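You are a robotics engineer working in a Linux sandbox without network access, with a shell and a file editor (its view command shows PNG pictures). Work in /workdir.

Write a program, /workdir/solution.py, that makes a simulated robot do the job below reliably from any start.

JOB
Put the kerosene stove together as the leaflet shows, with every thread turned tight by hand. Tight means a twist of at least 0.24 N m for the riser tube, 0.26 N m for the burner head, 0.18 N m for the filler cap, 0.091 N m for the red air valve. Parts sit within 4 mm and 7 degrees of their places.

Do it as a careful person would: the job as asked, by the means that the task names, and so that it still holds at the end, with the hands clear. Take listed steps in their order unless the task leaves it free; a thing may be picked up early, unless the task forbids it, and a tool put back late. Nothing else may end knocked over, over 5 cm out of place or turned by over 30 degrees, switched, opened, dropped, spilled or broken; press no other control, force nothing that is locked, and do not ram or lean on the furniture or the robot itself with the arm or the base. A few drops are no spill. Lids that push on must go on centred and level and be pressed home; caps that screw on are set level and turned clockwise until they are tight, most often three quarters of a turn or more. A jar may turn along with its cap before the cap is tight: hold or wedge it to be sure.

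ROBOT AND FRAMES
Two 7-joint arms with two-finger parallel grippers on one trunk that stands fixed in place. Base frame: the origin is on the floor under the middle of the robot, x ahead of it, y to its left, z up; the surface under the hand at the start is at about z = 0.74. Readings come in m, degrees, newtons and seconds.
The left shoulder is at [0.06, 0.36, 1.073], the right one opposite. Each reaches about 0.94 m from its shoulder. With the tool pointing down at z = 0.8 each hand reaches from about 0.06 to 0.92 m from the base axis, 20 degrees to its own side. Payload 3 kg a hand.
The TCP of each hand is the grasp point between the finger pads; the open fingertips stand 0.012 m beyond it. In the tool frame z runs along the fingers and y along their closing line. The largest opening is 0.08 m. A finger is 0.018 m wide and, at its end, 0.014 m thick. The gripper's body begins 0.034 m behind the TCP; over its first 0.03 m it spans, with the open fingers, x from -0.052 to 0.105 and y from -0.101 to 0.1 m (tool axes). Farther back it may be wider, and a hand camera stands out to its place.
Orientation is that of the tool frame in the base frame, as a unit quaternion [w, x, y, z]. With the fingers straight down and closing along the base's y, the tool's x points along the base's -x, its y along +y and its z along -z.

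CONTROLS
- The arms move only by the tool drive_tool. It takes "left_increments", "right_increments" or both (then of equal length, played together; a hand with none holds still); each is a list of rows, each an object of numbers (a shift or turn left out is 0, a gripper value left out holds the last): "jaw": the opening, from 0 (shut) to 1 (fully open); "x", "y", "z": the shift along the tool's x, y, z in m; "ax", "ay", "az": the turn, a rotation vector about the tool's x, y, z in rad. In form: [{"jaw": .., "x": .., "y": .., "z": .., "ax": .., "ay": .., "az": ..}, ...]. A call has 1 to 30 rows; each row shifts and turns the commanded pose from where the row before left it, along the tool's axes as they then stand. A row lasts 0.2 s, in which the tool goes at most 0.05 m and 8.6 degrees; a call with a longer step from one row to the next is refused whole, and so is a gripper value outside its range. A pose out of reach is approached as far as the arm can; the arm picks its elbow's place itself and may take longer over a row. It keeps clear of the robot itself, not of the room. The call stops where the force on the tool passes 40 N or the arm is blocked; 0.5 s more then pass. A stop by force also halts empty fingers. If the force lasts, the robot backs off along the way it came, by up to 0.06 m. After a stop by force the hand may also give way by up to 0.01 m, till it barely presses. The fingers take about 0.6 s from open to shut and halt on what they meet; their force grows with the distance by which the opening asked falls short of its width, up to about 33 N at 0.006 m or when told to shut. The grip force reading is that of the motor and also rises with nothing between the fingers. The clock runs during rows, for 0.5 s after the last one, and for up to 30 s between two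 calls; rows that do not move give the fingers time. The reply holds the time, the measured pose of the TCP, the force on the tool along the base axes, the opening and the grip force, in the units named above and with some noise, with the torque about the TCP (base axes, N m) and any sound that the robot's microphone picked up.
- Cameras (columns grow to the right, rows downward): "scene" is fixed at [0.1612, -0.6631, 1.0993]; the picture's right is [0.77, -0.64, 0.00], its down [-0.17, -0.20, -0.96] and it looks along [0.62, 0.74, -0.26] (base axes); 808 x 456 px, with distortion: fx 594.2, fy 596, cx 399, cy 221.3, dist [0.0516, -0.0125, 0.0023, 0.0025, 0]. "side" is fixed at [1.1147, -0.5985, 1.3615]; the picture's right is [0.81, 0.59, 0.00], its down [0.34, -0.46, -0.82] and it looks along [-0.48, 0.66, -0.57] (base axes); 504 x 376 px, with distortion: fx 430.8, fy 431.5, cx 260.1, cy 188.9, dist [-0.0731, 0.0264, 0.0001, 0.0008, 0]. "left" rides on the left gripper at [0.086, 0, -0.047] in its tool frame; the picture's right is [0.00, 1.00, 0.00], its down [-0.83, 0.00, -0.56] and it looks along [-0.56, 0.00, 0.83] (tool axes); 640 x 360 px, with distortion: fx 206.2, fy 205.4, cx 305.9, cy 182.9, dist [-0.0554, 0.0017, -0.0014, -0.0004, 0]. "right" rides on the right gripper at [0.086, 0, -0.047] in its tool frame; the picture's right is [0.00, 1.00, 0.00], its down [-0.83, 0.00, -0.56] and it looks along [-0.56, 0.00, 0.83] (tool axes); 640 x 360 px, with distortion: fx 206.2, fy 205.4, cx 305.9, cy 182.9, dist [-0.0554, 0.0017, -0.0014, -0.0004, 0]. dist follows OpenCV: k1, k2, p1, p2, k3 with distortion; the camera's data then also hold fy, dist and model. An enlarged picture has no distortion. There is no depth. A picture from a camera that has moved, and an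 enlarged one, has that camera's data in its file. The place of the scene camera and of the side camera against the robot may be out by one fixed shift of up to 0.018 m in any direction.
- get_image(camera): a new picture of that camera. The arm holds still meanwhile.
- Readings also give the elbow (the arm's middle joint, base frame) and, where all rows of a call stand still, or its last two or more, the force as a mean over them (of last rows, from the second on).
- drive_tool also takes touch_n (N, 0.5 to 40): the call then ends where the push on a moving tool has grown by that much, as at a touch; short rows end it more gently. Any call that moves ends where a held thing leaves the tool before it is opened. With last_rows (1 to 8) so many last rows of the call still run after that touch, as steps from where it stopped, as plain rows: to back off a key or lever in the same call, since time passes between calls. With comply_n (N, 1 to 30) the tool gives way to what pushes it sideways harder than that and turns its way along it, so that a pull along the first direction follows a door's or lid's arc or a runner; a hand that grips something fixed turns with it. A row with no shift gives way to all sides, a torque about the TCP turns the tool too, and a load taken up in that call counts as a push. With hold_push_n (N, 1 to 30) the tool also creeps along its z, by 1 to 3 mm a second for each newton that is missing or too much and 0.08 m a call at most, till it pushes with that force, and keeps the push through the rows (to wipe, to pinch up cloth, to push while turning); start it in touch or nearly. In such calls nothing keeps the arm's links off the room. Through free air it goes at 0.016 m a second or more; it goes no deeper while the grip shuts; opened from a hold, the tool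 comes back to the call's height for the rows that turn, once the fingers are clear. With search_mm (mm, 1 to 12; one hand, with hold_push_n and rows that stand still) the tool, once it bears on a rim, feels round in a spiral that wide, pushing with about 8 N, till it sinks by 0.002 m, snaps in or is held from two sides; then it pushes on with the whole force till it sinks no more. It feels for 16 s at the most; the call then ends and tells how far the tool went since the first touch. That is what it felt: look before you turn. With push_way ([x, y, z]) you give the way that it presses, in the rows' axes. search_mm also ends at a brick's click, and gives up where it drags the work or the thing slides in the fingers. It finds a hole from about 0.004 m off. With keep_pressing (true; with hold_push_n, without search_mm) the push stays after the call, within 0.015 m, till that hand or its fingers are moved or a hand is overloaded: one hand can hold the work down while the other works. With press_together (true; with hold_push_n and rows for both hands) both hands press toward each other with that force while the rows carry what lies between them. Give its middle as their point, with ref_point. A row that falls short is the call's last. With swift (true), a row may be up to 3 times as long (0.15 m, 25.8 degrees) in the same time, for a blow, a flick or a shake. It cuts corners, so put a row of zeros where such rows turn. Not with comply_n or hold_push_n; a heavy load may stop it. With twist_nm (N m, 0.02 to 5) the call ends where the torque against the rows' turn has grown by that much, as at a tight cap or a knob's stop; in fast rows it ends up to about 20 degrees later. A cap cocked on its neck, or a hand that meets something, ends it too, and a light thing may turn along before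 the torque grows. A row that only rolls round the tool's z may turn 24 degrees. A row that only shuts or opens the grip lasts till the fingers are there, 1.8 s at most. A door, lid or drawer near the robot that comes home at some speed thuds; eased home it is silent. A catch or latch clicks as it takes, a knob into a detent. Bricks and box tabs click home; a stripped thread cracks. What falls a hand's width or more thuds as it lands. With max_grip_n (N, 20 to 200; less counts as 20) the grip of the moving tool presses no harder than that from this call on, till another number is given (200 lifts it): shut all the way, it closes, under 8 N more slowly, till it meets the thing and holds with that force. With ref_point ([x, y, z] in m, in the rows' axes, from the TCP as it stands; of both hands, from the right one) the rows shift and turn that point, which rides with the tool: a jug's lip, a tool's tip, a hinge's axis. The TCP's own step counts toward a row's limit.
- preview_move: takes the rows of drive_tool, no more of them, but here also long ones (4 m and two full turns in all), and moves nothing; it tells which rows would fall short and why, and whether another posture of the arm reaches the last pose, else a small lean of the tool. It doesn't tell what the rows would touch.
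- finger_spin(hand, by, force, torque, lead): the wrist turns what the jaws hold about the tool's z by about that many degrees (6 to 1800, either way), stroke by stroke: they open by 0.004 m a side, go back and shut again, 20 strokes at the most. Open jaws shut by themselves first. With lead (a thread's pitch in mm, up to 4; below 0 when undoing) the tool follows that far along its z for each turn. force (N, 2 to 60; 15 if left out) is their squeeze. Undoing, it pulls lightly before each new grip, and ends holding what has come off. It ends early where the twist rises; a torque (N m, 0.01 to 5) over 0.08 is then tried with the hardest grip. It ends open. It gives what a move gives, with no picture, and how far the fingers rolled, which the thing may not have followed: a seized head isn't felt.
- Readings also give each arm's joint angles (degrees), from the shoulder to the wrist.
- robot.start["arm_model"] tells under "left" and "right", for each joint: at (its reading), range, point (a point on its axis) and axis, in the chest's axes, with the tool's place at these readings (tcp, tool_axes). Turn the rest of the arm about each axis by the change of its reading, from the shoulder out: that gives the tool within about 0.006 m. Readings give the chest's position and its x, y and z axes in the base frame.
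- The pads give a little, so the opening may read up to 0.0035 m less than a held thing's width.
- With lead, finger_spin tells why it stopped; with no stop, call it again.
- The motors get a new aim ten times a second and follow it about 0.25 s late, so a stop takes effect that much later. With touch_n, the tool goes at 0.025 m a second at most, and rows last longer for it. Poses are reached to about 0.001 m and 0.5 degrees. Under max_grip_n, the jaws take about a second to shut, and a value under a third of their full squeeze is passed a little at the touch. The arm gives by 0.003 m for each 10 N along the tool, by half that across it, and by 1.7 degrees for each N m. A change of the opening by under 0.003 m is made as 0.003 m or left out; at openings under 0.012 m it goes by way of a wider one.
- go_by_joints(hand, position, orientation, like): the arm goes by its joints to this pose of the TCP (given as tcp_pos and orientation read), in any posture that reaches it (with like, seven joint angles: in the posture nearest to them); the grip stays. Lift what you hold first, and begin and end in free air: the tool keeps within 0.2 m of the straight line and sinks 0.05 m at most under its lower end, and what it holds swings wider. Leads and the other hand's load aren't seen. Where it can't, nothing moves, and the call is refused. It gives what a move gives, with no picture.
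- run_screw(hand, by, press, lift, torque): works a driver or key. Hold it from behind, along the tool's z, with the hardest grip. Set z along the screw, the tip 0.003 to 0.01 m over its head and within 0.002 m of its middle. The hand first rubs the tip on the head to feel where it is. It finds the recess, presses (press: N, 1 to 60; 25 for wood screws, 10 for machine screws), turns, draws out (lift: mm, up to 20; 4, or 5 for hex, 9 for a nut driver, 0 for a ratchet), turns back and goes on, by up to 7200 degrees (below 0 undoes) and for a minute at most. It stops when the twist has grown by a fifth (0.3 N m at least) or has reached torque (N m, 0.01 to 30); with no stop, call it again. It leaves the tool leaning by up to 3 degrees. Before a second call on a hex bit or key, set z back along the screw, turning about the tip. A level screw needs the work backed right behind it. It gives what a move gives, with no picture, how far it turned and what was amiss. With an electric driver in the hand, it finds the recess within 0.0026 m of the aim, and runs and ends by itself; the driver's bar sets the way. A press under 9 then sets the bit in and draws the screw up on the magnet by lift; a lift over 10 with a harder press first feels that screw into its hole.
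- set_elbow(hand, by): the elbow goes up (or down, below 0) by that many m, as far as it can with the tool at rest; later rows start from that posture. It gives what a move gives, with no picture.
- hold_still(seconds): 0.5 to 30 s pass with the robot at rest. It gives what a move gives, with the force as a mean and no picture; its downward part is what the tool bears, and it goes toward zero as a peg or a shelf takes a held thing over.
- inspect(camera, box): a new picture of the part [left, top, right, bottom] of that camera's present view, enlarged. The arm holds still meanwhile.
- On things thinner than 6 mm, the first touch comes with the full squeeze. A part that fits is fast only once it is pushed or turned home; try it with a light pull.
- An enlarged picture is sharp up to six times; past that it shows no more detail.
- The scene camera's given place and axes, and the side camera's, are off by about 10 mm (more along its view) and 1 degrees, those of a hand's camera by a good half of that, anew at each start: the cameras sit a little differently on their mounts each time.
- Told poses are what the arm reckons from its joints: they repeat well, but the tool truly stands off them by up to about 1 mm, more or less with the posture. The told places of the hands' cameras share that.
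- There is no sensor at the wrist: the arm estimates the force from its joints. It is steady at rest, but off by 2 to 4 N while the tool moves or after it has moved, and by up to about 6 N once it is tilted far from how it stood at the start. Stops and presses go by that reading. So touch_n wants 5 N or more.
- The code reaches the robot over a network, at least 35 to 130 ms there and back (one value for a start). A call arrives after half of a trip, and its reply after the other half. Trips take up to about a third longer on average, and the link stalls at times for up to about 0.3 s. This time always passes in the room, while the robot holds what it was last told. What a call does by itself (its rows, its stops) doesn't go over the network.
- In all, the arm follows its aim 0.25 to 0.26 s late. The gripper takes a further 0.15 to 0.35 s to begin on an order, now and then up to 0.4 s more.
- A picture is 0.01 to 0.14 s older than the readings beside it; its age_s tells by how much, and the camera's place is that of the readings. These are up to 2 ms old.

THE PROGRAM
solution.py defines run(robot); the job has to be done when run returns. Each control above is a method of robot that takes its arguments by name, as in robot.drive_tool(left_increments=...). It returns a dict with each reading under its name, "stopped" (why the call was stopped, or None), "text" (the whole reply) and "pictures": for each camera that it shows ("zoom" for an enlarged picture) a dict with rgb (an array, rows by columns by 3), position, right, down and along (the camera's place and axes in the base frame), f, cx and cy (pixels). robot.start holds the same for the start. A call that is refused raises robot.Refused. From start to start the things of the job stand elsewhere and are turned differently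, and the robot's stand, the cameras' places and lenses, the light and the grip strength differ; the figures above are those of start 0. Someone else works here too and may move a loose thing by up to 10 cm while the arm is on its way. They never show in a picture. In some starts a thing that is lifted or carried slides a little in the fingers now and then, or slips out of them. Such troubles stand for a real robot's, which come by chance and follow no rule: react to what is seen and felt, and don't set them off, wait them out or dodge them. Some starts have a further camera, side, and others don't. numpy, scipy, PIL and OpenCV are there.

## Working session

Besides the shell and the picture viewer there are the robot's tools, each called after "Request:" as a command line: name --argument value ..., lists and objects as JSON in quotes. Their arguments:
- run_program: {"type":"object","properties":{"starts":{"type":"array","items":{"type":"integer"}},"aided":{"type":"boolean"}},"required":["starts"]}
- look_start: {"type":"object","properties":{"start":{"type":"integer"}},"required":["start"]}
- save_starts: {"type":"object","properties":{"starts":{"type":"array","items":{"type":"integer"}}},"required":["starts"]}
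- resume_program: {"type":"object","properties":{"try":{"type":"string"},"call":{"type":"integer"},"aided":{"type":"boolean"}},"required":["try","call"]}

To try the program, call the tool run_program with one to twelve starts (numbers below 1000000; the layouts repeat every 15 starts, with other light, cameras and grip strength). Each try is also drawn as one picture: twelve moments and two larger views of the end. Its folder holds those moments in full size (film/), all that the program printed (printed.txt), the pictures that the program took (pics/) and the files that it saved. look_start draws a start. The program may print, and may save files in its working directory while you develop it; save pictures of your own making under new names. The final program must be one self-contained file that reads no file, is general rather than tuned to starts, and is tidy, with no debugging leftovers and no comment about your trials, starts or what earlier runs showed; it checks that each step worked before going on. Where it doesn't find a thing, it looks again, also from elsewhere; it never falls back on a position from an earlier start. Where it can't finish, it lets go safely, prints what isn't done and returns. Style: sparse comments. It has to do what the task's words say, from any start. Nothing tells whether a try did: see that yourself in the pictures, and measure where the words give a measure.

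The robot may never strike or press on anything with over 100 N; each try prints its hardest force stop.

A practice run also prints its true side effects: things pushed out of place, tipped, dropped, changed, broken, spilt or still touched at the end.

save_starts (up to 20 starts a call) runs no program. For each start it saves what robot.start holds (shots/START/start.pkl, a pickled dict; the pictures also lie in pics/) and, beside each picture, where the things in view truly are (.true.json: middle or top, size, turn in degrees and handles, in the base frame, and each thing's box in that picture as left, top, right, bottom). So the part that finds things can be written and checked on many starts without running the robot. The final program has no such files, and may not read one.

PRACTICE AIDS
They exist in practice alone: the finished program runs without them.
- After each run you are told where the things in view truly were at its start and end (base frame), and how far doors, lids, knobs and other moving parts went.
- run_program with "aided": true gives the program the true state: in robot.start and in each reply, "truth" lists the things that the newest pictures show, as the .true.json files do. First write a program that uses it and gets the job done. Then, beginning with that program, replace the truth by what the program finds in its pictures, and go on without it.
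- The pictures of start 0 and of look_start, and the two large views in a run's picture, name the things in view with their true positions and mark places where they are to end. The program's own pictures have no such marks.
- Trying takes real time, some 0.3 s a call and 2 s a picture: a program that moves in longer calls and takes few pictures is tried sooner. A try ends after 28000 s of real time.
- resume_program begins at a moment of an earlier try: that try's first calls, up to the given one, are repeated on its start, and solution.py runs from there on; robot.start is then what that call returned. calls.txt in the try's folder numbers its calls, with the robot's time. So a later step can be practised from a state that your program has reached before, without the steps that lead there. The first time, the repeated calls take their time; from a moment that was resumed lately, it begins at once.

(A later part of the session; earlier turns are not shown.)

Request:
run_program --starts '[61,63,60,62,65,66,69,70,71,72,73,74]' --aided true

```text
start 61: the program ran to its end; ended at 1588 s after 1010 calls; force stops 0; side effects: none; picture: runs/029_start61/film.png
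truly, at the start (base frame, m): stove tank middle [0.673, -0.028, 0.798], turned -6.0 degrees; fuel strainer middle [0.662, 0.118, 0.751], turned 45.0 degrees; pump plunger middle [0.836, -0.446, 0.772], turned -157.0 degrees; copper spirit cup middle [0.816, -0.046, 0.746], turned -155.0 degrees; inner flame cap middle [0.586, -0.222, 0.747], turned 35.0 degrees; outer flame cap middle [0.655, -0.267, 0.753], turned 172.0 degrees; wind guard middle [0.73, -0.197, 0.757], turned 87.0 degrees; stove leg middle [0.812, -0.214, 0.828], turned -91.0 degrees; stove leg middle [0.811, -0.259, 0.828], turned -91.0 degrees; stove leg middle [0.81, -0.304, 0.828], turned -91.0 degrees; pan ring middle [0.78, 0.297, 0.747], turned -47.0 degrees; filler cap middle [0.813, 0.041, 0.756], turned 152.0 degrees; red air valve middle [0.806, 0.119, 0.746], turned -84.0 degrees; riser tube middle [0.595, -0.278, 0.753], turned -106.0 degrees; burner head middle [0.862, -0.148, 0.77], turned 82.0 degrees; parts block middle [0.81, -0.314, 0.753], turned -91.0 degrees
truly, at the end (base frame, m): stove tank middle [0.67, -0.029, 0.798], turned -7.0 degrees; fuel strainer middle [0.622, -0.041, 0.837], turned 173.0 degrees; pump plunger middle [0.739, -0.071, 0.85], turned 113.0 degrees; copper spirit cup middle [0.671, -0.02, 0.86], turned -164.0 degrees; inner flame cap middle [0.672, -0.02, 0.915], turned -170.0 degrees; outer flame cap middle [0.672, -0.02, 0.915], turned 75.0 degrees; wind guard middle [0.672, -0.02, 0.907], turned -40.0 degrees; stove leg middle [0.752, 0.014, 0.868], turned -19.0 degrees; stove leg middle [0.6, 0.032, 0.868], turned -19.0 degrees; stove leg middle [0.661, -0.108, 0.868], turned -19.0 degrees; pan ring middle [0.661, -0.013, 0.947], turned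 -127.0 degrees; filler cap middle [0.622, -0.042, 0.845], turned 173.0 degrees; red air valve middle [0.622, -0.042, 0.861], turned 80.0 degrees; riser tube middle [0.671, -0.02, 0.849], turned 112.0 degrees; burner head middle [0.671, -0.02, 0.887], turned -156.0 degrees
Mishap: the spirit cup slipped out of the fingers.
Mishap: the pan ring slipped out of the fingers.
The stove is put together.

start 63: the program ran to its end; ended at 1600 s after 1052 calls; force stops 0; side effects: none; picture: runs/029_start63/film.png
truly, at the start (base frame, m): stove tank middle [0.812, 0.168, 0.798], turned -13.0 degrees; fuel strainer middle [0.62, 0.251, 0.751], turned -51.0 degrees; pump plunger middle [0.861, 0.006, 0.772], turned -130.0 degrees; copper spirit cup middle [0.616, -0.074, 0.746], turned -108.0 degrees; inner flame cap middle [0.819, -0.404, 0.747], turned -100.0 degrees; outer flame cap middle [0.627, 0.007, 0.753], turned 139.0 degrees; wind guard middle [0.734, -0.061, 0.757], turned -43.0 degrees; stove leg middle [0.82, -0.095, 0.828], turned -90.0 degrees; stove leg middle [0.82, -0.14, 0.828], turned -90.0 degrees; stove leg middle [0.82, -0.185, 0.828], turned -90.0 degrees; pan ring middle [0.78, 0.454, 0.747], turned 43.0 degrees; filler cap middle [0.674, 0.068, 0.756], turned 174.0 degrees; red air valve middle [0.602, 0.097, 0.746], turned 92.0 degrees; riser tube middle [0.709, -0.297, 0.753], turned -180.0 degrees; burner head middle [0.9, -0.12, 0.77], turned -82.0 degrees
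truly, at the end (base frame, m): stove tank middle [0.775, 0.171, 0.798], turned -48.0 degrees; fuel strainer middle [0.731, 0.193, 0.837], turned -68.0 degrees; pump plunger middle [0.798, 0.094, 0.85], turned -156.0 degrees; copper spirit cup middle [0.782, 0.177, 0.86], turned -70.0 degrees; inner flame cap middle [0.781, 0.176, 0.915], turned -149.0 degrees; outer flame cap middle [0.781, 0.177, 0.915], turned 89.0 degrees; wind guard middle [0.782, 0.177, 0.907], turned 74.0 degrees; stove leg middle [0.865, 0.149, 0.868], turned -14.0 degrees; stove leg middle [0.763, 0.263, 0.868], turned 176.0 degrees; stove leg middle [0.715, 0.118, 0.868], turned 162.0 degrees; pan ring middle [0.773, 0.168, 0.947], turned -48.0 degrees; filler cap middle [0.73, 0.194, 0.845], turned 68.0 degrees; red air valve middle [0.73, 0.194, 0.861], turned 25.0 degrees; riser tube middle [0.781, 0.177, 0.849], turned -168.0 degrees; burner head middle [0.781, 0.177, 0.887], turned -69.0 degrees
The stove is put together.

start 60: the program ran to its end; ended at 1650 s after 1104 calls; force stops 0; side effects: none; picture: runs/029_start60/film.png
truly, at the start (base frame, m): stove tank middle [0.661, 0.035, 0.798], turned 9.0 degrees; fuel strainer middle [0.607, 0.347, 0.751], turned -23.0 degrees; pump plunger middle [0.926, -0.201, 0.772], turned -29.0 degrees; copper spirit cup middle [0.837, -0.081, 0.746], turned -127.0 degrees; inner flame cap middle [0.748, -0.201, 0.747], turned -142.0 degrees; outer flame cap middle [0.806, 0.092, 0.753], turned 67.0 degrees; wind guard middle [0.655, -0.272, 0.757], turned 46.0 degrees; stove leg middle [0.822, -0.173, 0.828], turned -90.0 degrees; stove leg middle [0.822, -0.218, 0.828], turned -90.0 degrees; stove leg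 middle [0.822, -0.263, 0.828], turned -90.0 degrees; pan ring middle [0.771, 0.266, 0.747], turned 103.0 degrees; filler cap middle [0.748, 0.417, 0.756], turned -87.0 degrees; red air valve middle [0.598, 0.395, 0.746], turned 83.0 degrees; riser tube middle [0.66, -0.126, 0.753], turned 138.0 degrees; burner head middle [0.639, -0.362, 0.77], turned 11.0 degrees; parts block middle [0.822, -0.273, 0.753], turned -90.0 degrees
truly, at the end (base frame, m): stove tank middle [0.66, 0.034, 0.798], turned 8.0 degrees; fuel strainer middle [0.616, 0.009, 0.837], turned 27.0 degrees; pump plunger middle [0.736, 0.012, 0.85], turned -24.0 degrees; copper spirit cup middle [0.659, 0.043, 0.86], turned -126.0 degrees; inner flame cap middle [0.658, 0.042, 0.915], turned 167.0 degrees; outer flame cap middle [0.658, 0.043, 0.915], turned -9.0 degrees; wind guard middle [0.659, 0.044, 0.907], turned -66.0 degrees; stove leg middle [0.728, 0.097, 0.868], turned -23.0 degrees; stove leg middle [0.577, 0.075, 0.868], turned -5.0 degrees; stove leg middle [0.671, -0.044, 0.868], turned -3.0 degrees; pan ring middle [0.661, 0.031, 0.947], turned 8.0 degrees; filler cap middle [0.616, 0.009, 0.845], turned -156.0 degrees; red air valve middle [0.616, 0.009, 0.861], turned 92.0 degrees; riser tube middle [0.658, 0.043, 0.849], turned 69.0 degrees; burner head middle [0.658, 0.043, 0.887], turned -119.0 degrees
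Mishap: the riser tube slipped out of the fingers.
The stove is put together.

start 62: the program ran to its end; ended at 489 s after 323 calls; force stops 7, the hardest at 119 N; side effects: gal tank is still touched; gal air valve is still touched; picture: runs/029_start62/film.png
truly, at the start (base frame, m): stove tank middle [0.701, 0.05, 0.798], turned -90.0 degrees; fuel strainer middle [0.77, 0.179, 0.751], turned -147.0 degrees; pump plunger middle [0.656, -0.107, 0.772], turned 53.0 degrees; copper spirit cup middle [0.73, -0.184, 0.746], turned -166.0 degrees; inner flame cap middle [0.764, -0.252, 0.747], turned 66.0 degrees; outer flame cap middle [0.762, -0.081, 0.753], turned -53.0 degrees; wind guard middle [0.848, -0.368, 0.757], turned -40.0 degrees; stove leg middle [0.876, -0.079, 0.828], turned -99.0 degrees; stove leg middle [0.868, -0.124, 0.828], turned -99.0 degrees; stove leg middle [0.861, -0.168, 0.828], turned -99.0 degrees; pan ring middle [0.777, 0.476, 0.747], turned 71.0 degrees; filler cap middle [0.632, 0.214, 0.756], turned -179.0 degrees; red air valve middle [0.841, 0.201, 0.746], turned -77.0 degrees; riser tube middle [0.581, 0.202, 0.753], turned -111.0 degrees; burner head middle [0.652, -0.229, 0.77], turned 1.0 degrees; parts block middle [0.86, -0.178, 0.753], turned -99.0 degrees
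truly, at the end (base frame, m): stove tank middle [0.687, 0.07, 0.798], turned -85.0 degrees; fuel strainer middle [0.666, 0.115, 0.837], turned 99.0 degrees; pump plunger middle [0.656, -0.107, 0.772], turned 53.0 degrees; copper spirit cup middle [0.73, -0.184, 0.746], turned -166.0 degrees; inner flame cap middle [0.764, -0.252, 0.747], turned 66.0 degrees; outer flame cap middle [0.762, -0.081, 0.753], turned -53.0 degrees; wind guard middle [0.848, -0.368, 0.757], turned -40.0 degrees; stove leg middle [0.876, -0.079, 0.828], turned -99.0 degrees; stove leg middle [0.868, -0.124, 0.828], turned -99.0 degrees; stove leg middle [0.861, -0.168, 0.828], turned -99.0 degrees; pan ring middle [0.777, 0.476, 0.747], turned 71.0 degrees; filler cap middle [0.666, 0.116, 0.845], turned 138.0 degrees; red air valve middle [0.708, 0.045, 0.831], turned 0.0 degrees; riser tube middle [0.581, 0.202, 0.753], turned -111.0 degrees; burner head middle [0.652, -0.229, 0.77], turned 1.0 degrees; parts block middle [0.86, -0.178, 0.753], turned -99.0 degrees
Mishap: the grip on the air valve failed.
Mishap: something on the table has moved.
Mishap: the air valve has turned in the fingers.
Mishap: the air valve is not where it should be.
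Mishap: the tank has moved.
Mishap: the arm was stopped: stopped (left hand): the force on the tool passed its limit at 119 N (the readings are from after the stop); the commanded pose is now the measured one.
Mishap: the arm was stopped: stopped (left hand): the force on the tool passed its limit at 49 N (the readings are from after the stop); the commanded pose is now the measured one.
Mishap: the arm was stopped: stopped (left hand): the force on the tool passed its limit at 49 N (the readings are from after the stop); the commanded pose is now the measured one.
Mishap: the arm was stopped: stopped (left hand): the force on the tool passed its limit at 55 N (the readings are from after the stop); the commanded pose is now the measured one.
The block is not back in its place.
Mishap: the arm was stopped: stopped (left hand): the force on the tool passed its limit at 49 N (the readings are from after the stop); the commanded pose is now the measured one.
Mishap: the arm was stopped: stopped (left hand): the force on the tool passed its limit at 48 N (the readings are from after the stop); the commanded pose is now the measured one.
Mishap: the arm was stopped: stopped (left hand): the force on the tool passed its limit at 54 N (the readings are from after the stop); the commanded pose is now the measured one.
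Not done: air valve, plunger, riser tube, spirit cup, burner head, inner flame cap, outer flame cap, wind guard, leg 1, leg 2, leg 3, pan ring.

start 65: the program ran to its end; ended at 1512 s after 1026 calls; force stops 0; side effects: none; picture: runs/029_start65/film.png
truly, at the start (base frame, m): stove tank middle [0.69, -0.044, 0.798], turned -2.0 degrees; fuel strainer middle [0.642, 0.355, 0.751], turned 36.0 degrees; pump plunger middle [0.706, -0.397, 0.772], turned -104.0 degrees; copper spirit cup middle [0.59, -0.198, 0.746], turned -43.0 degrees; inner flame cap middle [0.807, -0.16, 0.747], turned -90.0 degrees; outer flame cap middle [0.906, -0.117, 0.753], turned 154.0 degrees; wind guard middle [0.61, -0.391, 0.757], turned 68.0 degrees; stove leg middle [0.8, -0.238, 0.828], turned -93.0 degrees; stove leg middle [0.797, -0.283, 0.828], turned -93.0 degrees; stove leg middle [0.795, -0.327, 0.828], turned -93.0 degrees; pan ring middle [0.836, 0.348, 0.747], turned -11.0 degrees; filler cap middle [0.861, 0.035, 0.756], turned -93.0 degrees; red air valve middle [0.567, 0.336, 0.746], turned -75.0 degrees; riser tube middle [0.715, -0.27, 0.753], turned 10.0 degrees; burner head middle [0.804, -0.481, 0.77], turned 79.0 degrees
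truly, at the end (base frame, m): stove tank middle [0.658, -0.048, 0.798], turned -2.0 degrees; fuel strainer middle [0.611, -0.064, 0.837], turned -41.0 degrees; pump plunger middle [0.73, -0.083, 0.85], turned 145.0 degrees; copper spirit cup middle [0.659, -0.039, 0.86], turned -97.0 degrees; inner flame cap middle [0.659, -0.039, 0.915], turned -18.0 degrees; outer flame cap middle [0.659, -0.039, 0.915], turned -44.0 degrees; wind guard middle [0.659, -0.039, 0.907], turned -10.0 degrees; stove leg middle [0.736, 0.002, 0.868], turned -14.0 degrees; stove leg middle [0.584, 0.008, 0.868], turned -14.0 degrees; stove leg middle [0.655, -0.126, 0.868], turned -14.0 degrees; pan ring middle [0.648, -0.033, 0.947], turned -122.0 degrees; filler cap middle [0.611, -0.064, 0.845], turned 109.0 degrees; red air valve middle [0.611, -0.064, 0.861], turned 86.0 degrees; riser tube middle [0.658, -0.039, 0.849], turned 115.0 degrees; burner head middle [0.658, -0.039, 0.887], turned 70.0 degrees
The stove is put together.

start 66: the program ran to its end; ended at 1978 s after 1398 calls; force stops 0; side effects: none; picture: runs/029_start66/film.png
truly, at the start (base frame, m): stove tank middle [0.618, 0.041, 0.796], turned 164.0 degrees; fuel strainer middle [0.599, 0.281, 0.751], turned 13.0 degrees; pump plunger middle [0.951, -0.335, 0.772], turned -61.0 degrees; copper spirit cup middle [0.607, -0.371, 0.746], turned 113.0 degrees; inner flame cap middle [0.837, 0.069, 0.747], turned -144.0 degrees; outer flame cap middle [0.706, -0.185, 0.753], turned 36.0 degrees; wind guard middle [0.603, -0.227, 0.757], turned 114.0 degrees; stove leg middle [0.792, -0.077, 0.828], turned -68.0 degrees; stove leg middle [0.809, -0.119, 0.828], turned -68.0 degrees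; stove leg middle [0.826, -0.161, 0.828], turned -68.0 degrees; pan ring middle [0.75, 0.283, 0.747], turned 86.0 degrees; filler cap middle [0.832, 0.133, 0.756], turned 59.0 degrees; red air valve middle [0.618, 0.42, 0.746], turned 97.0 degrees; riser tube middle [0.701, -0.272, 0.753], turned -52.0 degrees; burner head middle [0.841, -0.358, 0.77], turned 75.0 degrees
truly, at the end (base frame, m): stove tank middle [0.649, -0.018, 0.798], turned -158.0 degrees; fuel strainer middle [0.686, 0.016, 0.837], turned 155.0 degrees; pump plunger middle [0.57, -0.014, 0.85], turned -67.0 degrees; copper spirit cup middle [0.653, -0.026, 0.86], turned 156.0 degrees; inner flame cap middle [0.652, -0.027, 0.915], turned 68.0 degrees; outer flame cap middle [0.653, -0.027, 0.915], turned -179.0 degrees; wind guard middle [0.652, -0.028, 0.907], turned 125.0 degrees; stove leg middle [0.598, -0.095, 0.868], turned -147.0 degrees; stove leg middle [0.74, -0.039, 0.868], turned -147.0 degrees; stove leg middle [0.618, 0.054, 0.868], turned -148.0 degrees; pan ring middle [0.689, 0.03, 0.824], turned -33.0 degrees; filler cap middle [0.686, 0.016, 0.845], turned -46.0 degrees; red air valve middle [0.686, 0.016, 0.861], turned -19.0 degrees; riser tube middle [0.653, -0.026, 0.849], turned -83.0 degrees; burner head middle [0.653, -0.026, 0.887], turned -94.0 degrees
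Mishap: the pan ring is not to be made out in the hand.
Mishap: the pan ring slipped out of the fingers.
Mishap: the pan ring is not to be seen.
Mishap: the pan ring is not to be seen.
Mishap: the pan ring is not to be seen.
Mishap: the pan ring is not to be seen.
Not done: pan ring.

start 69: the program ran to its end; ended at 1523 s after 1036 calls; force stops 0; side effects: none; picture: runs/029_start69/film.png
truly, at the start (base frame, m): stove tank middle [0.658, 0.142, 0.798], turned 176.0 degrees; fuel strainer middle [0.605, 0.566, 0.751], turned 168.0 degrees; pump plunger middle [0.885, -0.126, 0.772], turned -78.0 degrees; copper spirit cup middle [0.804, 0.128, 0.746], turned -17.0 degrees; inner flame cap middle [0.681, -0.023, 0.747], turned -36.0 degrees; outer flame cap middle [0.618, -0.009, 0.753], turned -108.0 degrees; wind guard middle [0.688, -0.204, 0.757], turned 95.0 degrees; stove leg middle [0.811, -0.007, 0.828], turned -98.0 degrees; stove leg middle [0.805, -0.051, 0.828], turned -98.0 degrees; stove leg middle [0.799, -0.096, 0.828], turned -98.0 degrees; pan ring middle [0.802, 0.557, 0.747], turned 87.0 degrees; filler cap middle [0.841, 0.225, 0.756], turned -171.0 degrees; red air valve middle [0.613, 0.318, 0.746], turned -146.0 degrees; riser tube middle [0.762, 0.296, 0.753], turned 23.0 degrees; burner head middle [0.903, 0.073, 0.77], turned -38.0 degrees; parts block middle [0.798, -0.106, 0.753], turned -98.0 degrees
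truly, at the end (base frame, m): stove tank middle [0.66, 0.144, 0.798], turned 177.0 degrees; fuel strainer middle [0.707, 0.16, 0.837], turned 180.0 degrees; pump plunger middle [0.589, 0.181, 0.85], turned 178.0 degrees; copper spirit cup middle [0.66, 0.135, 0.86], turned -26.0 degrees; outer flame cap middle [0.659, 0.136, 0.915], turned -6.0 degrees; wind guard middle [0.66, 0.136, 0.907], turned -42.0 degrees; stove leg middle [0.581, 0.096, 0.868], turned -139.0 degrees; stove leg middle [0.733, 0.088, 0.868], turned -77.0 degrees; stove leg middle [0.663, 0.223, 0.868], turned 177.0 degrees; pan ring middle [0.649, 0.13, 0.947], turned -63.0 degrees; filler cap middle [0.707, 0.16, 0.845], turned 4.0 degrees; red air valve middle [0.707, 0.16, 0.861], turned -22.0 degrees; riser tube middle [0.659, 0.135, 0.849], turned -124.0 degrees; burner head middle [0.659, 0.135, 0.887], turned -50.0 degrees
Mishap: the fingers met something beside the wind guard.
Mishap: something on the table has moved.
The stove is put together.

start 70: the program ran to its end; ended at 1514 s after 1022 calls; force stops 0; side effects: none; picture: runs/029_start70/film.png
truly, at the start (base frame, m): stove tank middle [0.704, 0.174, 0.798], turned 97.0 degrees; fuel strainer middle [0.664, -0.056, 0.751], turned -69.0 degrees; pump plunger middle [0.779, -0.201, 0.772], turned -77.0 degrees; copper spirit cup middle [0.63, 0.007, 0.746], turned -162.0 degrees; inner flame cap middle [0.889, -0.09, 0.747], turned 23.0 degrees; outer flame cap middle [0.631, -0.213, 0.753], turned 141.0 degrees; wind guard middle [0.776, -0.002, 0.757], turned 105.0 degrees; stove leg middle [0.82, -0.095, 0.828], turned -90.0 degrees; stove leg middle [0.82, -0.14, 0.828], turned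 -90.0 degrees; stove leg middle [0.82, -0.185, 0.828], turned -90.0 degrees; pan ring middle [0.809, 0.469, 0.747], turned 152.0 degrees; filler cap middle [0.641, 0.335, 0.756], turned -171.0 degrees; red air valve middle [0.601, 0.42, 0.746], turned 120.0 degrees; riser tube middle [0.865, 0.214, 0.753], turned 51.0 degrees; burner head middle [0.72, -0.345, 0.77], turned 157.0 degrees; parts block middle [0.82, -0.195, 0.753], turned -90.0 degrees
truly, at the end (base frame, m): stove tank middle [0.705, 0.171, 0.798], turned 95.0 degrees; fuel strainer middle [0.726, 0.126, 0.837], turned 117.0 degrees; pump plunger middle [0.732, 0.246, 0.85], turned 6.0 degrees; copper spirit cup middle [0.696, 0.171, 0.86], turned -54.0 degrees; inner flame cap middle [0.696, 0.17, 0.915], turned 28.0 degrees; outer flame cap middle [0.696, 0.17, 0.915], turned 177.0 degrees; wind guard middle [0.696, 0.17, 0.907], turned -55.0 degrees; stove leg middle [0.646, 0.242, 0.868], turned -40.0 degrees; stove leg middle [0.659, 0.09, 0.868], turned 82.0 degrees; stove leg middle [0.784, 0.178, 0.868], turned -131.0 degrees; pan ring middle [0.689, 0.18, 0.947], turned -145.0 degrees; filler cap middle [0.727, 0.126, 0.845], turned 88.0 degrees; red air valve middle [0.727, 0.126, 0.861], turned 154.0 degrees; riser tube middle [0.696, 0.17, 0.849], turned -156.0 degrees; burner head middle [0.696, 0.17, 0.887], turned 3.0 degrees
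The stove is put together.

start 71: the program ran to its end; ended at 1648 s after 1127 calls; force stops 0; side effects: none; picture: runs/029_start71/film.png
truly, at the start (base frame, m): stove tank middle [0.705, -0.051, 0.798], turned -92.0 degrees; fuel strainer middle [0.668, 0.197, 0.751], turned 66.0 degrees; pump plunger middle [0.726, -0.225, 0.772], turned -87.0 degrees; copper spirit cup middle [0.672, -0.491, 0.746], turned 44.0 degrees; inner flame cap middle [0.841, -0.185, 0.747], turned 151.0 degrees; outer flame cap middle [0.928, -0.303, 0.753], turned -3.0 degrees; wind guard middle [0.641, -0.245, 0.757], turned 104.0 degrees; stove leg middle [0.821, -0.259, 0.828], turned -85.0 degrees; stove leg middle [0.825, -0.304, 0.828], turned -85.0 degrees; stove leg middle [0.829, -0.349, 0.828], turned -85.0 degrees; pan ring middle [0.792, 0.169, 0.747], turned 180.0 degrees; filler cap middle [0.755, 0.35, 0.756], turned -106.0 degrees; red air valve middle [0.645, 0.276, 0.746], turned 93.0 degrees; riser tube middle [0.572, 0.06, 0.753], turned -109.0 degrees; burner head middle [0.665, -0.347, 0.77], turned 88.0 degrees; parts block middle [0.83, -0.359, 0.753], turned -85.0 degrees
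truly, at the end (base frame, m): stove tank middle [0.704, -0.05, 0.798], turned -92.0 degrees; fuel strainer middle [0.688, -0.003, 0.837], turned 169.0 degrees; pump plunger middle [0.668, -0.121, 0.85], turned 38.0 degrees; copper spirit cup middle [0.713, -0.05, 0.86], turned 35.0 degrees; inner flame cap middle [0.713, -0.05, 0.915], turned 44.0 degrees; outer flame cap middle [0.713, -0.051, 0.915], turned 130.0 degrees; wind guard middle [0.712, -0.049, 0.907], turned -18.0 degrees; stove leg middle [0.733, -0.093, 0.881], turned -78.0 degrees; stove leg middle [0.76, 0.024, 0.868], turned -74.0 degrees; stove leg middle [0.754, -0.128, 0.868], turned 173.0 degrees; pan ring middle [0.792, 0.169, 0.747], turned 180.0 degrees; filler cap middle [0.688, -0.002, 0.845], turned -103.0 degrees; red air valve middle [0.688, -0.002, 0.861], turned -5.0 degrees; riser tube middle [0.713, -0.05, 0.849], turned -88.0 degrees; burner head middle [0.713, -0.05, 0.887], turned -29.0 degrees
Mishap: the grip on the spirit cup failed.
Mishap: something on the table has moved.
Mishap: the outer flame cap is not to be seen down on its seat.
Mishap: the leg 1 slipped out of the fingers.
Mishap: the leg 3 is not where it should be.
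Mishap: the leg 3 is not where it should be.
Mishap: the leg 3 is not where it should be.
Mishap: the leg 3 is not where it should be.
Mishap: the leg 3 is not where it should be.
Not done: leg 3, pan ring.

start 72: the program ran to its end; ended at 780 s after 510 calls; force stops 0; side effects: none; picture: runs/029_start72/film.png
truly, at the start (base frame, m): stove tank middle [0.663, -0.158, 0.798], turned 96.0 degrees; fuel strainer middle [0.711, -0.029, 0.751], turned -63.0 degrees; pump plunger middle [0.805, -0.156, 0.772], turned -23.0 degrees; copper spirit cup middle [0.587, -0.339, 0.746], turned 98.0 degrees; inner flame cap middle [0.878, -0.097, 0.747], turned 131.0 degrees; outer flame cap middle [0.687, -0.404, 0.753], turned 26.0 degrees; wind guard middle [0.697, -0.56, 0.757], turned -79.0 degrees; stove leg middle [0.819, -0.293, 0.828], turned -90.0 degrees; stove leg middle [0.819, -0.338, 0.828], turned -90.0 degrees; stove leg middle [0.819, -0.383, 0.828], turned -90.0 degrees; pan ring middle [0.697, 0.257, 0.747], turned 79.0 degrees; filler cap middle [0.617, 0.063, 0.756], turned -1.0 degrees; red air valve middle [0.826, 0.122, 0.746], turned 100.0 degrees; riser tube middle [0.663, -0.323, 0.753], turned 152.0 degrees; burner head middle [0.956, -0.391, 0.77], turned -49.0 degrees
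truly, at the end (base frame, m): stove tank middle [0.664, -0.159, 0.798], turned 96.0 degrees; fuel strainer middle [0.687, -0.202, 0.837], turned 3.0 degrees; pump plunger middle [0.704, -0.479, 0.772], turned 68.0 degrees; copper spirit cup middle [0.587, -0.339, 0.746], turned 98.0 degrees; inner flame cap middle [0.615, 0.136, 0.747], turned -3.0 degrees; outer flame cap middle [0.687, -0.404, 0.753], turned 26.0 degrees; wind guard middle [0.697, -0.56, 0.757], turned -79.0 degrees; stove leg middle [0.822, -0.294, 0.828], turned -89.0 degrees; stove leg middle [0.825, -0.335, 0.828], turned -84.0 degrees; stove leg middle [0.821, -0.384, 0.828], turned -90.0 degrees; pan ring middle [0.697, 0.257, 0.747], turned 79.0 degrees; filler cap middle [0.687, -0.203, 0.845], turned 38.0 degrees; red air valve middle [0.937, -0.072, 0.746], turned 153.0 degrees; riser tube middle [0.663, -0.323, 0.753], turned 152.0 degrees; burner head middle [0.721, 0.075, 0.77], turned -64.0 degrees
Mishap: the inner flame cap slipped out of the fingers.
Mishap: the air valve slipped out of the fingers.
Mishap: the air valve cannot be reached.
Mishap: the air valve cannot be reached.
Mishap: the air valve cannot be reached.
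Mishap: the air valve cannot be reached.
Mishap: the air valve cannot be reached.
Not done: air valve, plunger, riser tube, spirit cup, burner head, inner flame cap, outer flame cap, wind guard, leg 1, leg 2, leg 3, pan ring.

start 73: the program ran to its end; ended at 1486 s after 1000 calls; force stops 0; side effects: none; picture: runs/029_start73/film.png
truly, at the start (base frame, m): stove tank middle [0.729, 0.013, 0.798], turned -1.0 degrees; fuel strainer middle [0.594, 0.378, 0.751], turned -62.0 degrees; pump plunger middle [0.884, -0.054, 0.772], turned 16.0 degrees; copper spirit cup middle [0.591, -0.031, 0.746], turned -172.0 degrees; inner flame cap middle [0.716, -0.119, 0.747], turned 173.0 degrees; outer flame cap middle [0.923, -0.265, 0.753], turned -26.0 degrees; wind guard middle [0.634, -0.299, 0.757], turned -151.0 degrees; stove leg middle [0.82, -0.195, 0.828], turned -90.0 degrees; stove leg middle [0.82, -0.24, 0.828], turned -90.0 degrees; stove leg middle [0.82, -0.285, 0.828], turned -90.0 degrees; pan ring middle [0.811, 0.255, 0.747], turned -28.0 degrees; filler cap middle [0.65, 0.33, 0.756], turned -34.0 degrees; red air valve middle [0.602, 0.238, 0.746], turned -28.0 degrees; riser tube middle [0.604, -0.193, 0.753], turned 109.0 degrees; burner head middle [0.743, -0.299, 0.77], turned 151.0 degrees; parts block middle [0.82, -0.295, 0.753], turned -90.0 degrees
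truly, at the end (base frame, m): stove tank middle [0.72, -0.002, 0.798], turned -16.0 degrees; fuel strainer middle [0.671, -0.007, 0.837], turned 101.0 degrees; pump plunger middle [0.781, -0.054, 0.85], turned -15.0 degrees; copper spirit cup middle [0.723, 0.006, 0.86], turned 149.0 degrees; inner flame cap middle [0.722, 0.006, 0.915], turned -143.0 degrees; outer flame cap middle [0.722, 0.007, 0.915], turned 93.0 degrees; wind guard middle [0.722, 0.006, 0.907], turned 87.0 degrees; stove leg middle [0.808, 0.027, 0.868], turned 35.0 degrees; stove leg middle [0.662, 0.07, 0.868], turned -28.0 degrees; stove leg middle [0.697, -0.079, 0.868], turned -28.0 degrees; pan ring middle [0.715, 0.014, 0.947], turned -136.0 degrees; filler cap middle [0.67, -0.007, 0.845], turned 115.0 degrees; red air valve middle [0.67, -0.007, 0.861], turned 44.0 degrees; riser tube middle [0.722, 0.006, 0.849], turned 70.0 degrees; burner head middle [0.722, 0.006, 0.887], turned 100.0 degrees
The stove is put together.

start 74: the program ran to its end; ended at 526 s after 354 calls; force stops 0; side effects: none; picture: runs/029_start74/film.png
truly, at the start (base frame, m): stove tank middle [0.745, 0.126, 0.798], turned 167.0 degrees; fuel strainer middle [0.568, 0.196, 0.751], turned 146.0 degrees; pump plunger middle [0.822, -0.014, 0.772], turned -56.0 degrees; copper spirit cup middle [0.76, -0.025, 0.746], turned 10.0 degrees; inner flame cap middle [0.638, -0.192, 0.747], turned -145.0 degrees; outer flame cap middle [0.609, -0.032, 0.753], turned 50.0 degrees; wind guard middle [0.664, -0.283, 0.757], turned -98.0 degrees; stove leg middle [0.82, -0.095, 0.828], turned -90.0 degrees; stove leg middle [0.82, -0.14, 0.828], turned -90.0 degrees; stove leg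 middle [0.82, -0.185, 0.828], turned -90.0 degrees; pan ring middle [0.799, 0.359, 0.747], turned -92.0 degrees; filler cap middle [0.728, 0.521, 0.756], turned -38.0 degrees; red air valve middle [0.622, 0.319, 0.746], turned -82.0 degrees; riser tube middle [0.716, -0.213, 0.753], turned -150.0 degrees; burner head middle [0.879, -0.329, 0.764], turned 123.0 degrees; parts block middle [0.82, -0.195, 0.753], turned -90.0 degrees
truly, at the end (base frame, m): stove tank middle [0.83, 0.219, 0.803], turned -154.0 degrees; fuel strainer middle [0.866, 0.252, 0.843], turned 81.0 degrees; pump plunger middle [0.822, -0.014, 0.772], turned -56.0 degrees; copper spirit cup middle [0.76, -0.025, 0.746], turned 10.0 degrees; inner flame cap middle [0.638, -0.192, 0.747], turned -145.0 degrees; outer flame cap middle [0.609, -0.032, 0.753], turned 50.0 degrees; wind guard middle [0.664, -0.283, 0.757], turned -98.0 degrees; stove leg middle [0.82, -0.095, 0.828], turned -90.0 degrees; stove leg middle [0.82, -0.14, 0.828], turned -90.0 degrees; stove leg middle [0.82, -0.185, 0.828], turned -90.0 degrees; pan ring middle [0.796, 0.37, 0.747], turned -95.0 degrees; filler cap middle [0.866, 0.252, 0.851], turned -168.0 degrees; red air valve middle [0.795, 0.145, 0.81], turned 128.0 degrees; riser tube middle [0.716, -0.213, 0.753], turned -150.0 degrees; burner head middle [0.879, -0.329, 0.764], turned 123.0 degrees
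Mishap: the grip on the air valve failed.
Mishap: something on the table has moved.
Mishap: the air valve has turned in the fingers.
Mishap: the air valve slipped out of the fingers.
Mishap: the air valve is not to be seen.
Mishap: there is no place to look from.
Mishap: there is no place to look from.
Not done: air valve, plunger, riser tube, spirit cup, burner head, inner flame cap, outer flame cap, wind guard, leg 1, leg 2, leg 3, pan ring.
```

```bash
cd /workdir; sed -n '/take air valve/,$p' runs/029_start62/log.txt | grep -v "twist\|CHECKP\|fitted filler\| tank 0" | cut -c1-200 | head -50
```

```text
#205 321s/648 take air valve left 1.95 pitch -90 [0. 10.2 13.5] lean 0 90 goal [681.83 96.21 856.64] 1 
#212 327s/656 measure air valve 0.55 0.94 [-1.48 0.54 1.03] [848.28 202.02 746.77] [v23]
#216 334s/662 at grasp [-0.11 0.1 -0.06] [-0.5 -0.5 1.2] 
#218 339s/666 table -0.3 [0. -0.4 1.1] 
#219 340s/667 gripped 0.0 27.7 22.5 [-0.1 -0.3 1. ] 
#222 344s/670 MISHAP the grip on the air valve failed 
#222 344s/670 take air valve left 1.87 pitch -80 [0. 10.15 14.06] lean 11 80 goal [681.83 96.21 856.64] 1 
#228 348s/675 gone air valve [v24]
#229 348s/677 blob [857.66 150.52] 621 ('air valve', 1.63, ([860.7 , 150.28, 746.36]), 91) 
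#229 348s/677 MISHAP something on the table has moved 
#229 348s/678 take air valve left 3.02 pitch 80 [0. 10.15 14.06] lean 11 80 goal [681.83 96.21 856.64] 1 
#236 359s/689 measure air valve 0.55 0.96 [0.26 0.34 0.17] [868.48 152.87 746.46] [v25]
#240 366s/695 at grasp [-0.59 -0.41 0.16] [-0.8 0.1 2.3] 
#244 372s/700 table 0.2 [-1. -0.4 1.6] 
#245 373s/702 gripped 26.6 27.7 28.7 [-0.8 -0.4 1.6] 
#252 381s/720 in hand air valve 0.35 0.35 [-0.6 -0.11 -0.1 ] [-0.13 0.72 0.7 ] [v26]
#258 392s/737 above [-0.09 0.15 -0.1 ] [-3.3 1.2 0.9] 
#260 395s/742 inserted 6.4 [0.31 0.13 6.4 ] [-3.9 0.9 0.8] 
#261 405s/764 STOP drive_tool stopped in row 2 (left hand): it sank and bears again, or is held from two sides; the commanded pose is now the measured one 
#261 405s/764 searched 1.2 [-5.41 -1.5 1.2 ] [-7.8 3.5 2.3] 
#262 406s/767 slipped air valve 11.2 
#262 406s/767 MISHAP the air valve has turned in the fingers 
#268 413s/788 in hand air valve 0.31 0.33 [-0.96 -0.63 -0.74] [-0.02 5.25 -0.48] [v28]
#270 422s/801 set down 4.7 [-1. -0.3 1.3] 
#275 428s/809 measure air valve 0.09 0.29 [-3.52 6.42 0.99] [716.09 283.73 746.94] [v29]
#275 428s/809 MISHAP the air valve is not where it should be 
#282 436s/819 blob [673.11 125.97] 593 None 
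#283 436s/821 blob [601.39 32. ] 251 None 
#284 436s/824 blob [715.5 284.52] 101 ('air valve', 1.67, ([715.99, 286.41, 749.27]), 1) 
#284 436s/825 take air valve left 0.83 pitch 0 [0. 0. 14.2] lean 1 0 goal [683.84 97.51 854.87] 0 
#290 446s/833 measure air valve 0.45 0.88 [-0.46 1.52 2.29] [715.61 287.98 743.71] [v30]
#296 455s/840 at grasp [0.6 0.03 0.16] [-1.1 0. 1.4] 
#301 460s/846 gripped 11.2 11.6 29.3 [-1.7 -0.9 0.8] 
#307 467s/863 in hand air valve 0.35 0.46 [-1.86 -0.08 2.91] [0.45 -0.13 0. ] [v31]
#309 467s/873 MISHAP the tank has moved 
#311 478s/878 STOP go_by_joints stopped (left hand): the force on the tool passed its limit at 119 N (the readings are from after the stop); the commanded pose is now the measured one 
#311 478s/878 MISHAP the arm was stopped: stopped (left hand): the force on the tool passed its limit at 119 N (the readings are from after the stop); the commanded pose is now the measured one 
#313 480s/881 STOP go_by_joints stopped (left hand): the force on the tool passed its limit at 49 N (the readings are from after the stop); the commanded pose is now the measured one 
#313 480s/881 MISHAP the arm was stopped: stopped (left hand): the force on the tool passed its limit at 49 N (the readings are from after the stop); the commanded pose is now the measured one 
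#315 482s/885 STOP go_by_joints stopped (left hand): the force on the tool passed its limit at 49 N (the readings are from after the stop); the commanded pose is now the measured one 
#315 482s/885 MISHAP the arm was stopped: stopped (left hand): the force on the tool passed its limit at 49 N (the readings are from after the stop); the commanded pose is now the measured one 
#317 484s/889 STOP go_by_joints stopped (left hand): the force on the tool passed its limit at 55 N (the readings are from after the stop); the commanded pose is now the measured one 
#317 484s/889 MISHAP the arm was stopped: stopped (left hand): the force on the tool passed its limit at 55 N (the readings are from after the stop); the commanded pose is now the measured one 
#319 486s/893 STOP go_by_joints stopped (left hand): the force on the tool passed its limit at 49 N (the readings are from after the stop); the commanded pose is now the measured one 
#319 486s/893 MISHAP the arm was stopped: stopped (left hand): the force on the tool passed its limit at 49 N (the readings are from after the stop); the commanded pose is now the measured one 
#321 487s/898 STOP go_by_joints stopped (left hand): the force on the tool passed its limit at 48 N (the readings are from after the stop); the commanded pose is now the measured one 
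#321 487s/898 MISHAP the arm was stopped: stopped (left hand): the force on the tool passed its limit at 48 N (the readings are from after the stop); the commanded pose is now the measured one 
#323 489s/901 STOP go_by_joints stopped (left hand): the force on the tool passed its limit at 54 N (the readings are from after the stop); the commanded pose is now the measured one 
#323 489s/901 MISHAP the arm was stopped: stopped (left hand): the force on the tool passed its limit at 54 N (the readings are from after the stop); the commanded pose is now the measured one 
```

```bash
cd /workdir && sed -n '/take air valve/,$p' runs/029_start74/log.txt | grep -v "twist\|CHECKP\|fitted filler" | cut -c1-200 | head -36
```

```text
#212 332s/661 take air valve left 3.0 pitch -70 [0. 11.61 8.59] lean 20 70 goal [793.83 134.12 856.47] 0 
#219 339s/669 measure air valve 0.49 0.91 [-2.08 -0.05 1.74] [627.65 320.54 747.13] [v23]
#221 344s/672 at grasp [0.38 -0.25 -0.24] [1.1 0.7 1.3] 
#223 348s/676 table -0.0 [0.6 0.2 1.1] 
#224 349s/677 gripped 0.0 27.7 20.8 [0.3 0.8 1.8] 
#227 353s/681 MISHAP the grip on the air valve failed 
#227 353s/681 take air valve left 2.49 pitch -80 [0. 10.15 14.06] lean 10 80 goal [793.83 134.12 856.47] 0 
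#233 358s/686 gone air valve [v24]
#234 358s/689 blob [1073.45 281.52] 78 None 
#235 358s/693 blob [690.16 305.83] 361 ('air valve', 1.62, ([694.54, 306.63, 747.3 ]), 91) 
#235 358s/693 MISHAP something on the table has moved 
#235 358s/693 take air valve left 2.39 pitch -80 [0. 10.15 14.06] lean 11 80 goal [793.83 134.12 856.47] 0 
#242 368s/703 measure air valve 0.48 0.93 [0.02 0.13 -0.87] [701.79 303.71 746.62] [v25]
#246 375s/708 at grasp [-0. 0.83 0.25] [0.9 -0.3 0.7] 
#249 380s/712 table -0.0 [0.7 0.4 1.4] 
#250 381s/713 gripped 26.5 27.7 30.0 [1.4 -0.9 1.7] 
#257 389s/734 in hand air valve 0.41 0.41 [-1.06 0.1 -0.1 ] [-0.11 -0.75 -0.62] [v26]
#259 389s/744 tank 0.48 [0.36 1.71 -0.98] [0.23 0.22 0.17] [743.37 119.49 738.81] [v27]
#264 403s/752 above [-0.3 0.51 0.17] [1. -2. 0.5] 
#266 406s/758 inserted -1.2 [-0.61 0.11 -1.21] [-3.5 1.1 -1.2] 
#267 407s/761 slipped air valve 10.9 
#267 407s/761 MISHAP the air valve has turned in the fingers 
#268 409s/765 STOP go_by_joints stopped (left hand): the held thing left the tool; the commanded pose is now the measured one heard: thud 
#269 410s/766 slipped air valve 0.0 
#269 410s/766 MISHAP the air valve slipped out of the fingers 
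#277 419s/776 blob [856.3 197.2] 3445 None 
#281 425s/781 gone tank [v28]
#282 425s/787 blob [850.33 211.76] 4265 ('tank', 1.79, ([830.48, 219.76, 803.17]), 4) 
#287 434s/799 blob [1118.51 270.13] 2191 None 
#288 434s/802 blob [719.25 383.84] 56 None 
#303 457s/824 blob [1036.82 265.3 ] 610 None 
#329 491s/857 blob [1156.64 -128.58] 1081 None 
#349 517s/880 MISHAP the air valve is not to be seen 
#349 517s/880 MISHAP there is no place to look from 
#349 517s/881 MISHAP there is no place to look from 
```

```bash
cd /workdir && sed -n '/take pan ring/,$p' runs/029_start66/log.txt | grep -v "twist\|CHECKP" | cut -c1-170 | head -16; echo; sed -n '/take outer flame/,$p' runs/029_start71/log.txt | grep -v "twist\|CHECKP\| tank 0\|above\|at grasp\|blob.*None" | cut -c1-170 | head -56
```

```text
#960 1477s/2455 take pan ring left 0.88 pitch 0 [69.1 -0. 14.8] lean 0 0 goal [653.64 -29.33 941.49] 0 
#971 1492s/2466 measure pan ring 0.74 0.75 [-1.03 0. 0.94] [737.8 283.89 740.71] [v121]
#973 1496s/2469 at grasp [-0.41 0.05 -0.16] [0. -0.1 0.9] 
#974 1497s/2471 gripped 18.5 18.8 29.0 [0.5 -0.1 0.8] 
#981 1506s/2489 in hand pan ring 0.14 0.15 [1.17 0.45 -0.38] [-0.56 1.79 0.94] [v122]
#981 1506s/2489 MISHAP the pan ring is not to be made out in the hand 
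#982 1508s/2497 STOP go_by_joints stopped (left hand): the held thing left the tool; the commanded pose is now the measured one heard: thud 
#983 1510s/2501 slipped pan ring 0.0 
#983 1510s/2501 MISHAP the pan ring slipped out of the fingers 
#990 1517s/2510 blob [708.57 37.36] 783 None 
#995 1523s/2516 blob [692.6 48.42] 932 None 
#1000 1530s/2522 blob [1161.4 110.95] 1103 None 
#1001 1530s/2524 blob [704.86 43.66] 420 None 
#1002 1530s/2526 blob [591.16 53.04] 25 None 
#1008 1538s/2532 blob [674.01 59.21] 942 None 
#1009 1538s/2533 blob [1027.26 -343.95] 162 None 

#816 1235s/2069 take outer flame cap right 2.98 pitch -50 [5.45 0. 29.46] lean 50 50 goal [711.07 -50.07 901.47] 0 
#824 1243s/2077 measure outer flame cap 0.81 0.82 [-1.39 1.88 0.69] [926.22 -302.73 739.74] [v101]
#828 1250s/2083 gripped 37.6 39.4 35.2 [3. 2.4 0. ] 
#830 1253s/2089 REFUSED go_by_joints was refused: it found no way there; nothing moved 
#836 1263s/2111 in hand outer flame cap 0.87 0.87 [0.79 -0.14 0.23] [0.19 0.51 0.23] [v102]
#838 1263s/2114 gone pan ring [v103]
#839 1263s/2117 blob [787.8 150.8] 2466 ('pan ring', 1.94, ([790.16, 156.74, 746.72]), 0) 
#846 1278s/2139 inserted 0.6 [0.34 -0.48 0.61] [-0.3 -1.3 0.2] 
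#851 1284s/2145 fitted outer flame cap 0.5 0.63 [-0.67 0.46 7.61] 0.7 [v105]
#851 1284s/2145 MISHAP the outer flame cap is not to be seen down on its seat 
#860 1291s/2153 fitted outer flame cap 0.56 0.68 [0.76 -0.48 0.41] 0.8 [v107]
#861 1291s/2154 fitted outer flame cap 0.56 0.68 [0.77 -0.47 0.4 ] 0.8 [v108]
#861 1291s/2155 shift block [799.4 -450.62] [828.37 -360.38] -15 [] 
#861 1291s/2155 take block right 0.56 pitch 10 [60.56 -0. 19.65] lean 10 10 goal [828.37 -360.38 740. ] 0 
#868 1302s/2163 measure block 0.67 0.81 [0.26 -0.42 -0.3 ] [799.66 -451.02 740.21] [v109]
#872 1309s/2169 gripped 60.0 60.0 34.3 [-0.3 -0.3 1. ] 
#875 1312s/2176 lifted 0.13625391885785376 -0.036253918857864775 [1.3 1. -3. ] 
#876 1316s/2185 dragged [-0.33 0.91 1.04] [-1.3 -1.1 -2.7] 
#882 1324s/2195 measure block 0.69 0.83 [0.04 0.09 0.09] [828.47 -359.81 740.09] [v110]
#882 1324s/2196 take wind guard right 0.35 pitch 0 [0. 0. 28.] lean 0 0 goal [711.36 -50.35 889.88] 0 
#890 1333s/2206 measure wind guard 0.64 0.84 [-3.34 2.37 1.69] [639.79 -245.25 739.77] [v111]
#897 1344s/2215 gripped 56.8 57.4 34.9 [-0.6 0.6 -0.9] 
#903 1352s/2230 in hand wind guard 0.65 0.65 [0.66 -0.14 -0.81] [0.11 0.07 -0. ] [v112]
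#912 1368s/2255 inserted 0.4 [-0.15 0.24 0.44] [0.6 0.7 2.2] 
#917 1373s/2261 fitted wind guard 0.68 0.65 [-0.34 -0.02 -0.31] 0.2 [v114]
#917 1373s/2263 take leg 1 right 0.28 pitch 0 [0. 0. 140.7] lean 0 0 goal [751.44 -128.37 786.23] 0 
#923 1379s/2273 measure leg 1 0.56 0.84 [2.02 6.14 -0.65] [818.18 -258.32 746.8 ] [v115]
#927 1387s/2279 gripped 9.6 9.2 35.1 [1.3 1.5 -0.7] 
#930 1392s/2285 STOP go_by_joints stopped (right hand): the held thing left the tool; the commanded pose is now the measured one 
#931 1393s/2286 slipped leg 1 0.0 
#931 1393s/2286 MISHAP the leg 1 slipped out of the fingers 
#945 1410s/2300 slot leg 1 0.19 
#947 1410s/2305 blob [871.07 -329.15] 42 ('leg 1', 1.53, ([833.24, -342.92, 825.25]), 3) 
#947 1410s/2305 take leg 1 right 1.15 pitch 10 [-0.56 0. 140.65] lean 7 10 goal [751.44 -128.37 786.23] 0 
#953 1419s/2310 measure leg 1 0.67 0.84 [0.26 0.05 1.61] [830.02 -345.96 745.99] [v116]
#960 1428s/2317 gripped 8.8 9.2 35.1 [-0.9 1.1 0.8] 
#967 1438s/2332 in hand leg 1 0.41 0.41 [2.08 -0.25 -1.86] [0.06 -0.05 -0.01] [v117]
#976 1450s/2354 inserted 27.9 [-0.03 0.95 27.87] [-0.9 0.6 2. ] 
#977 1457s/2379 STOP drive_tool stopped in row 2 (right hand): it sank and bears again, or is held from two sides; the commanded pose is now the measured one 
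#977 1457s/2379 searched -0.1 [0.81 -0.81 -0.08] [0.5 -0.5 2.4] 
#982 1462s/2395 fitted leg 1 0.62 0.57 [-1.6 -0.79 -0.13] 1.3 [v119]
#982 1462s/2395 take leg 2 right 0.36 pitch 0 [0. 0. 140.7] lean 0 1 goal [757.34 24.54 785.07] 1 
#988 1468s/2403 measure leg 2 0.56 0.82 [-0.52 2.52 0.24] [823.01 -302. 747.42] [v120]
#994 1478s/2411 gripped 9.2 9.2 35.3 [-0.9 0.9 0.2] 
#1001 1484s/2426 in hand leg 2 0.72 0.63 [-1.74 -1.2 -2.13] [0.46 -0.83 0.01] [v121]
#1010 1500s/2460 inserted -0.1 [0.12 -0.62 -0.11] [-1.1 1.9 0.9] 
#1015 1506s/2472 fitted leg 2 0.7 0.6 [-0.29 -0.79 -1.07] 0.7 [v123]
#1015 1506s/2472 take leg 3 right 0.28 pitch 0 [0. 0. 140.7] lean 0 0 goal [622.75 -46.33 787.13] 0 
#1022 1514s/2481 measure leg 3 0.14 0.75 [-0.24 3.98 0.33] [824.81 -343.38 747.52] [v124]
#1022 1514s/2481 MISHAP the leg 3 is not where it should be 
#1030 1525s/2490 blob [828.17 -361.42] 3444 ('block', 1.91, ([827.2 , -359.78, 751.9 ]), 1) 
#1037 1534s/2498 slot leg 3 0.49 
#1037 1534s/2498 take leg 3 right 0.28 pitch 0 [0. 0. 140.7] lean 4 0 goal [622.75 -46.33 787.13] 0 
#1043 1541s/2506 measure leg 3 0.07 0.91 [-1.49 2.7 0.11] [825.15 -348.47 745.46] [v125]
#1043 1541s/2506 MISHAP the leg 3 is not where it should be 
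#1050 1551s/2514 blob [828.37 -361.64] 3432 ('block', 1.91, ([827.43, -360.05, 751.98]), 1) 
```

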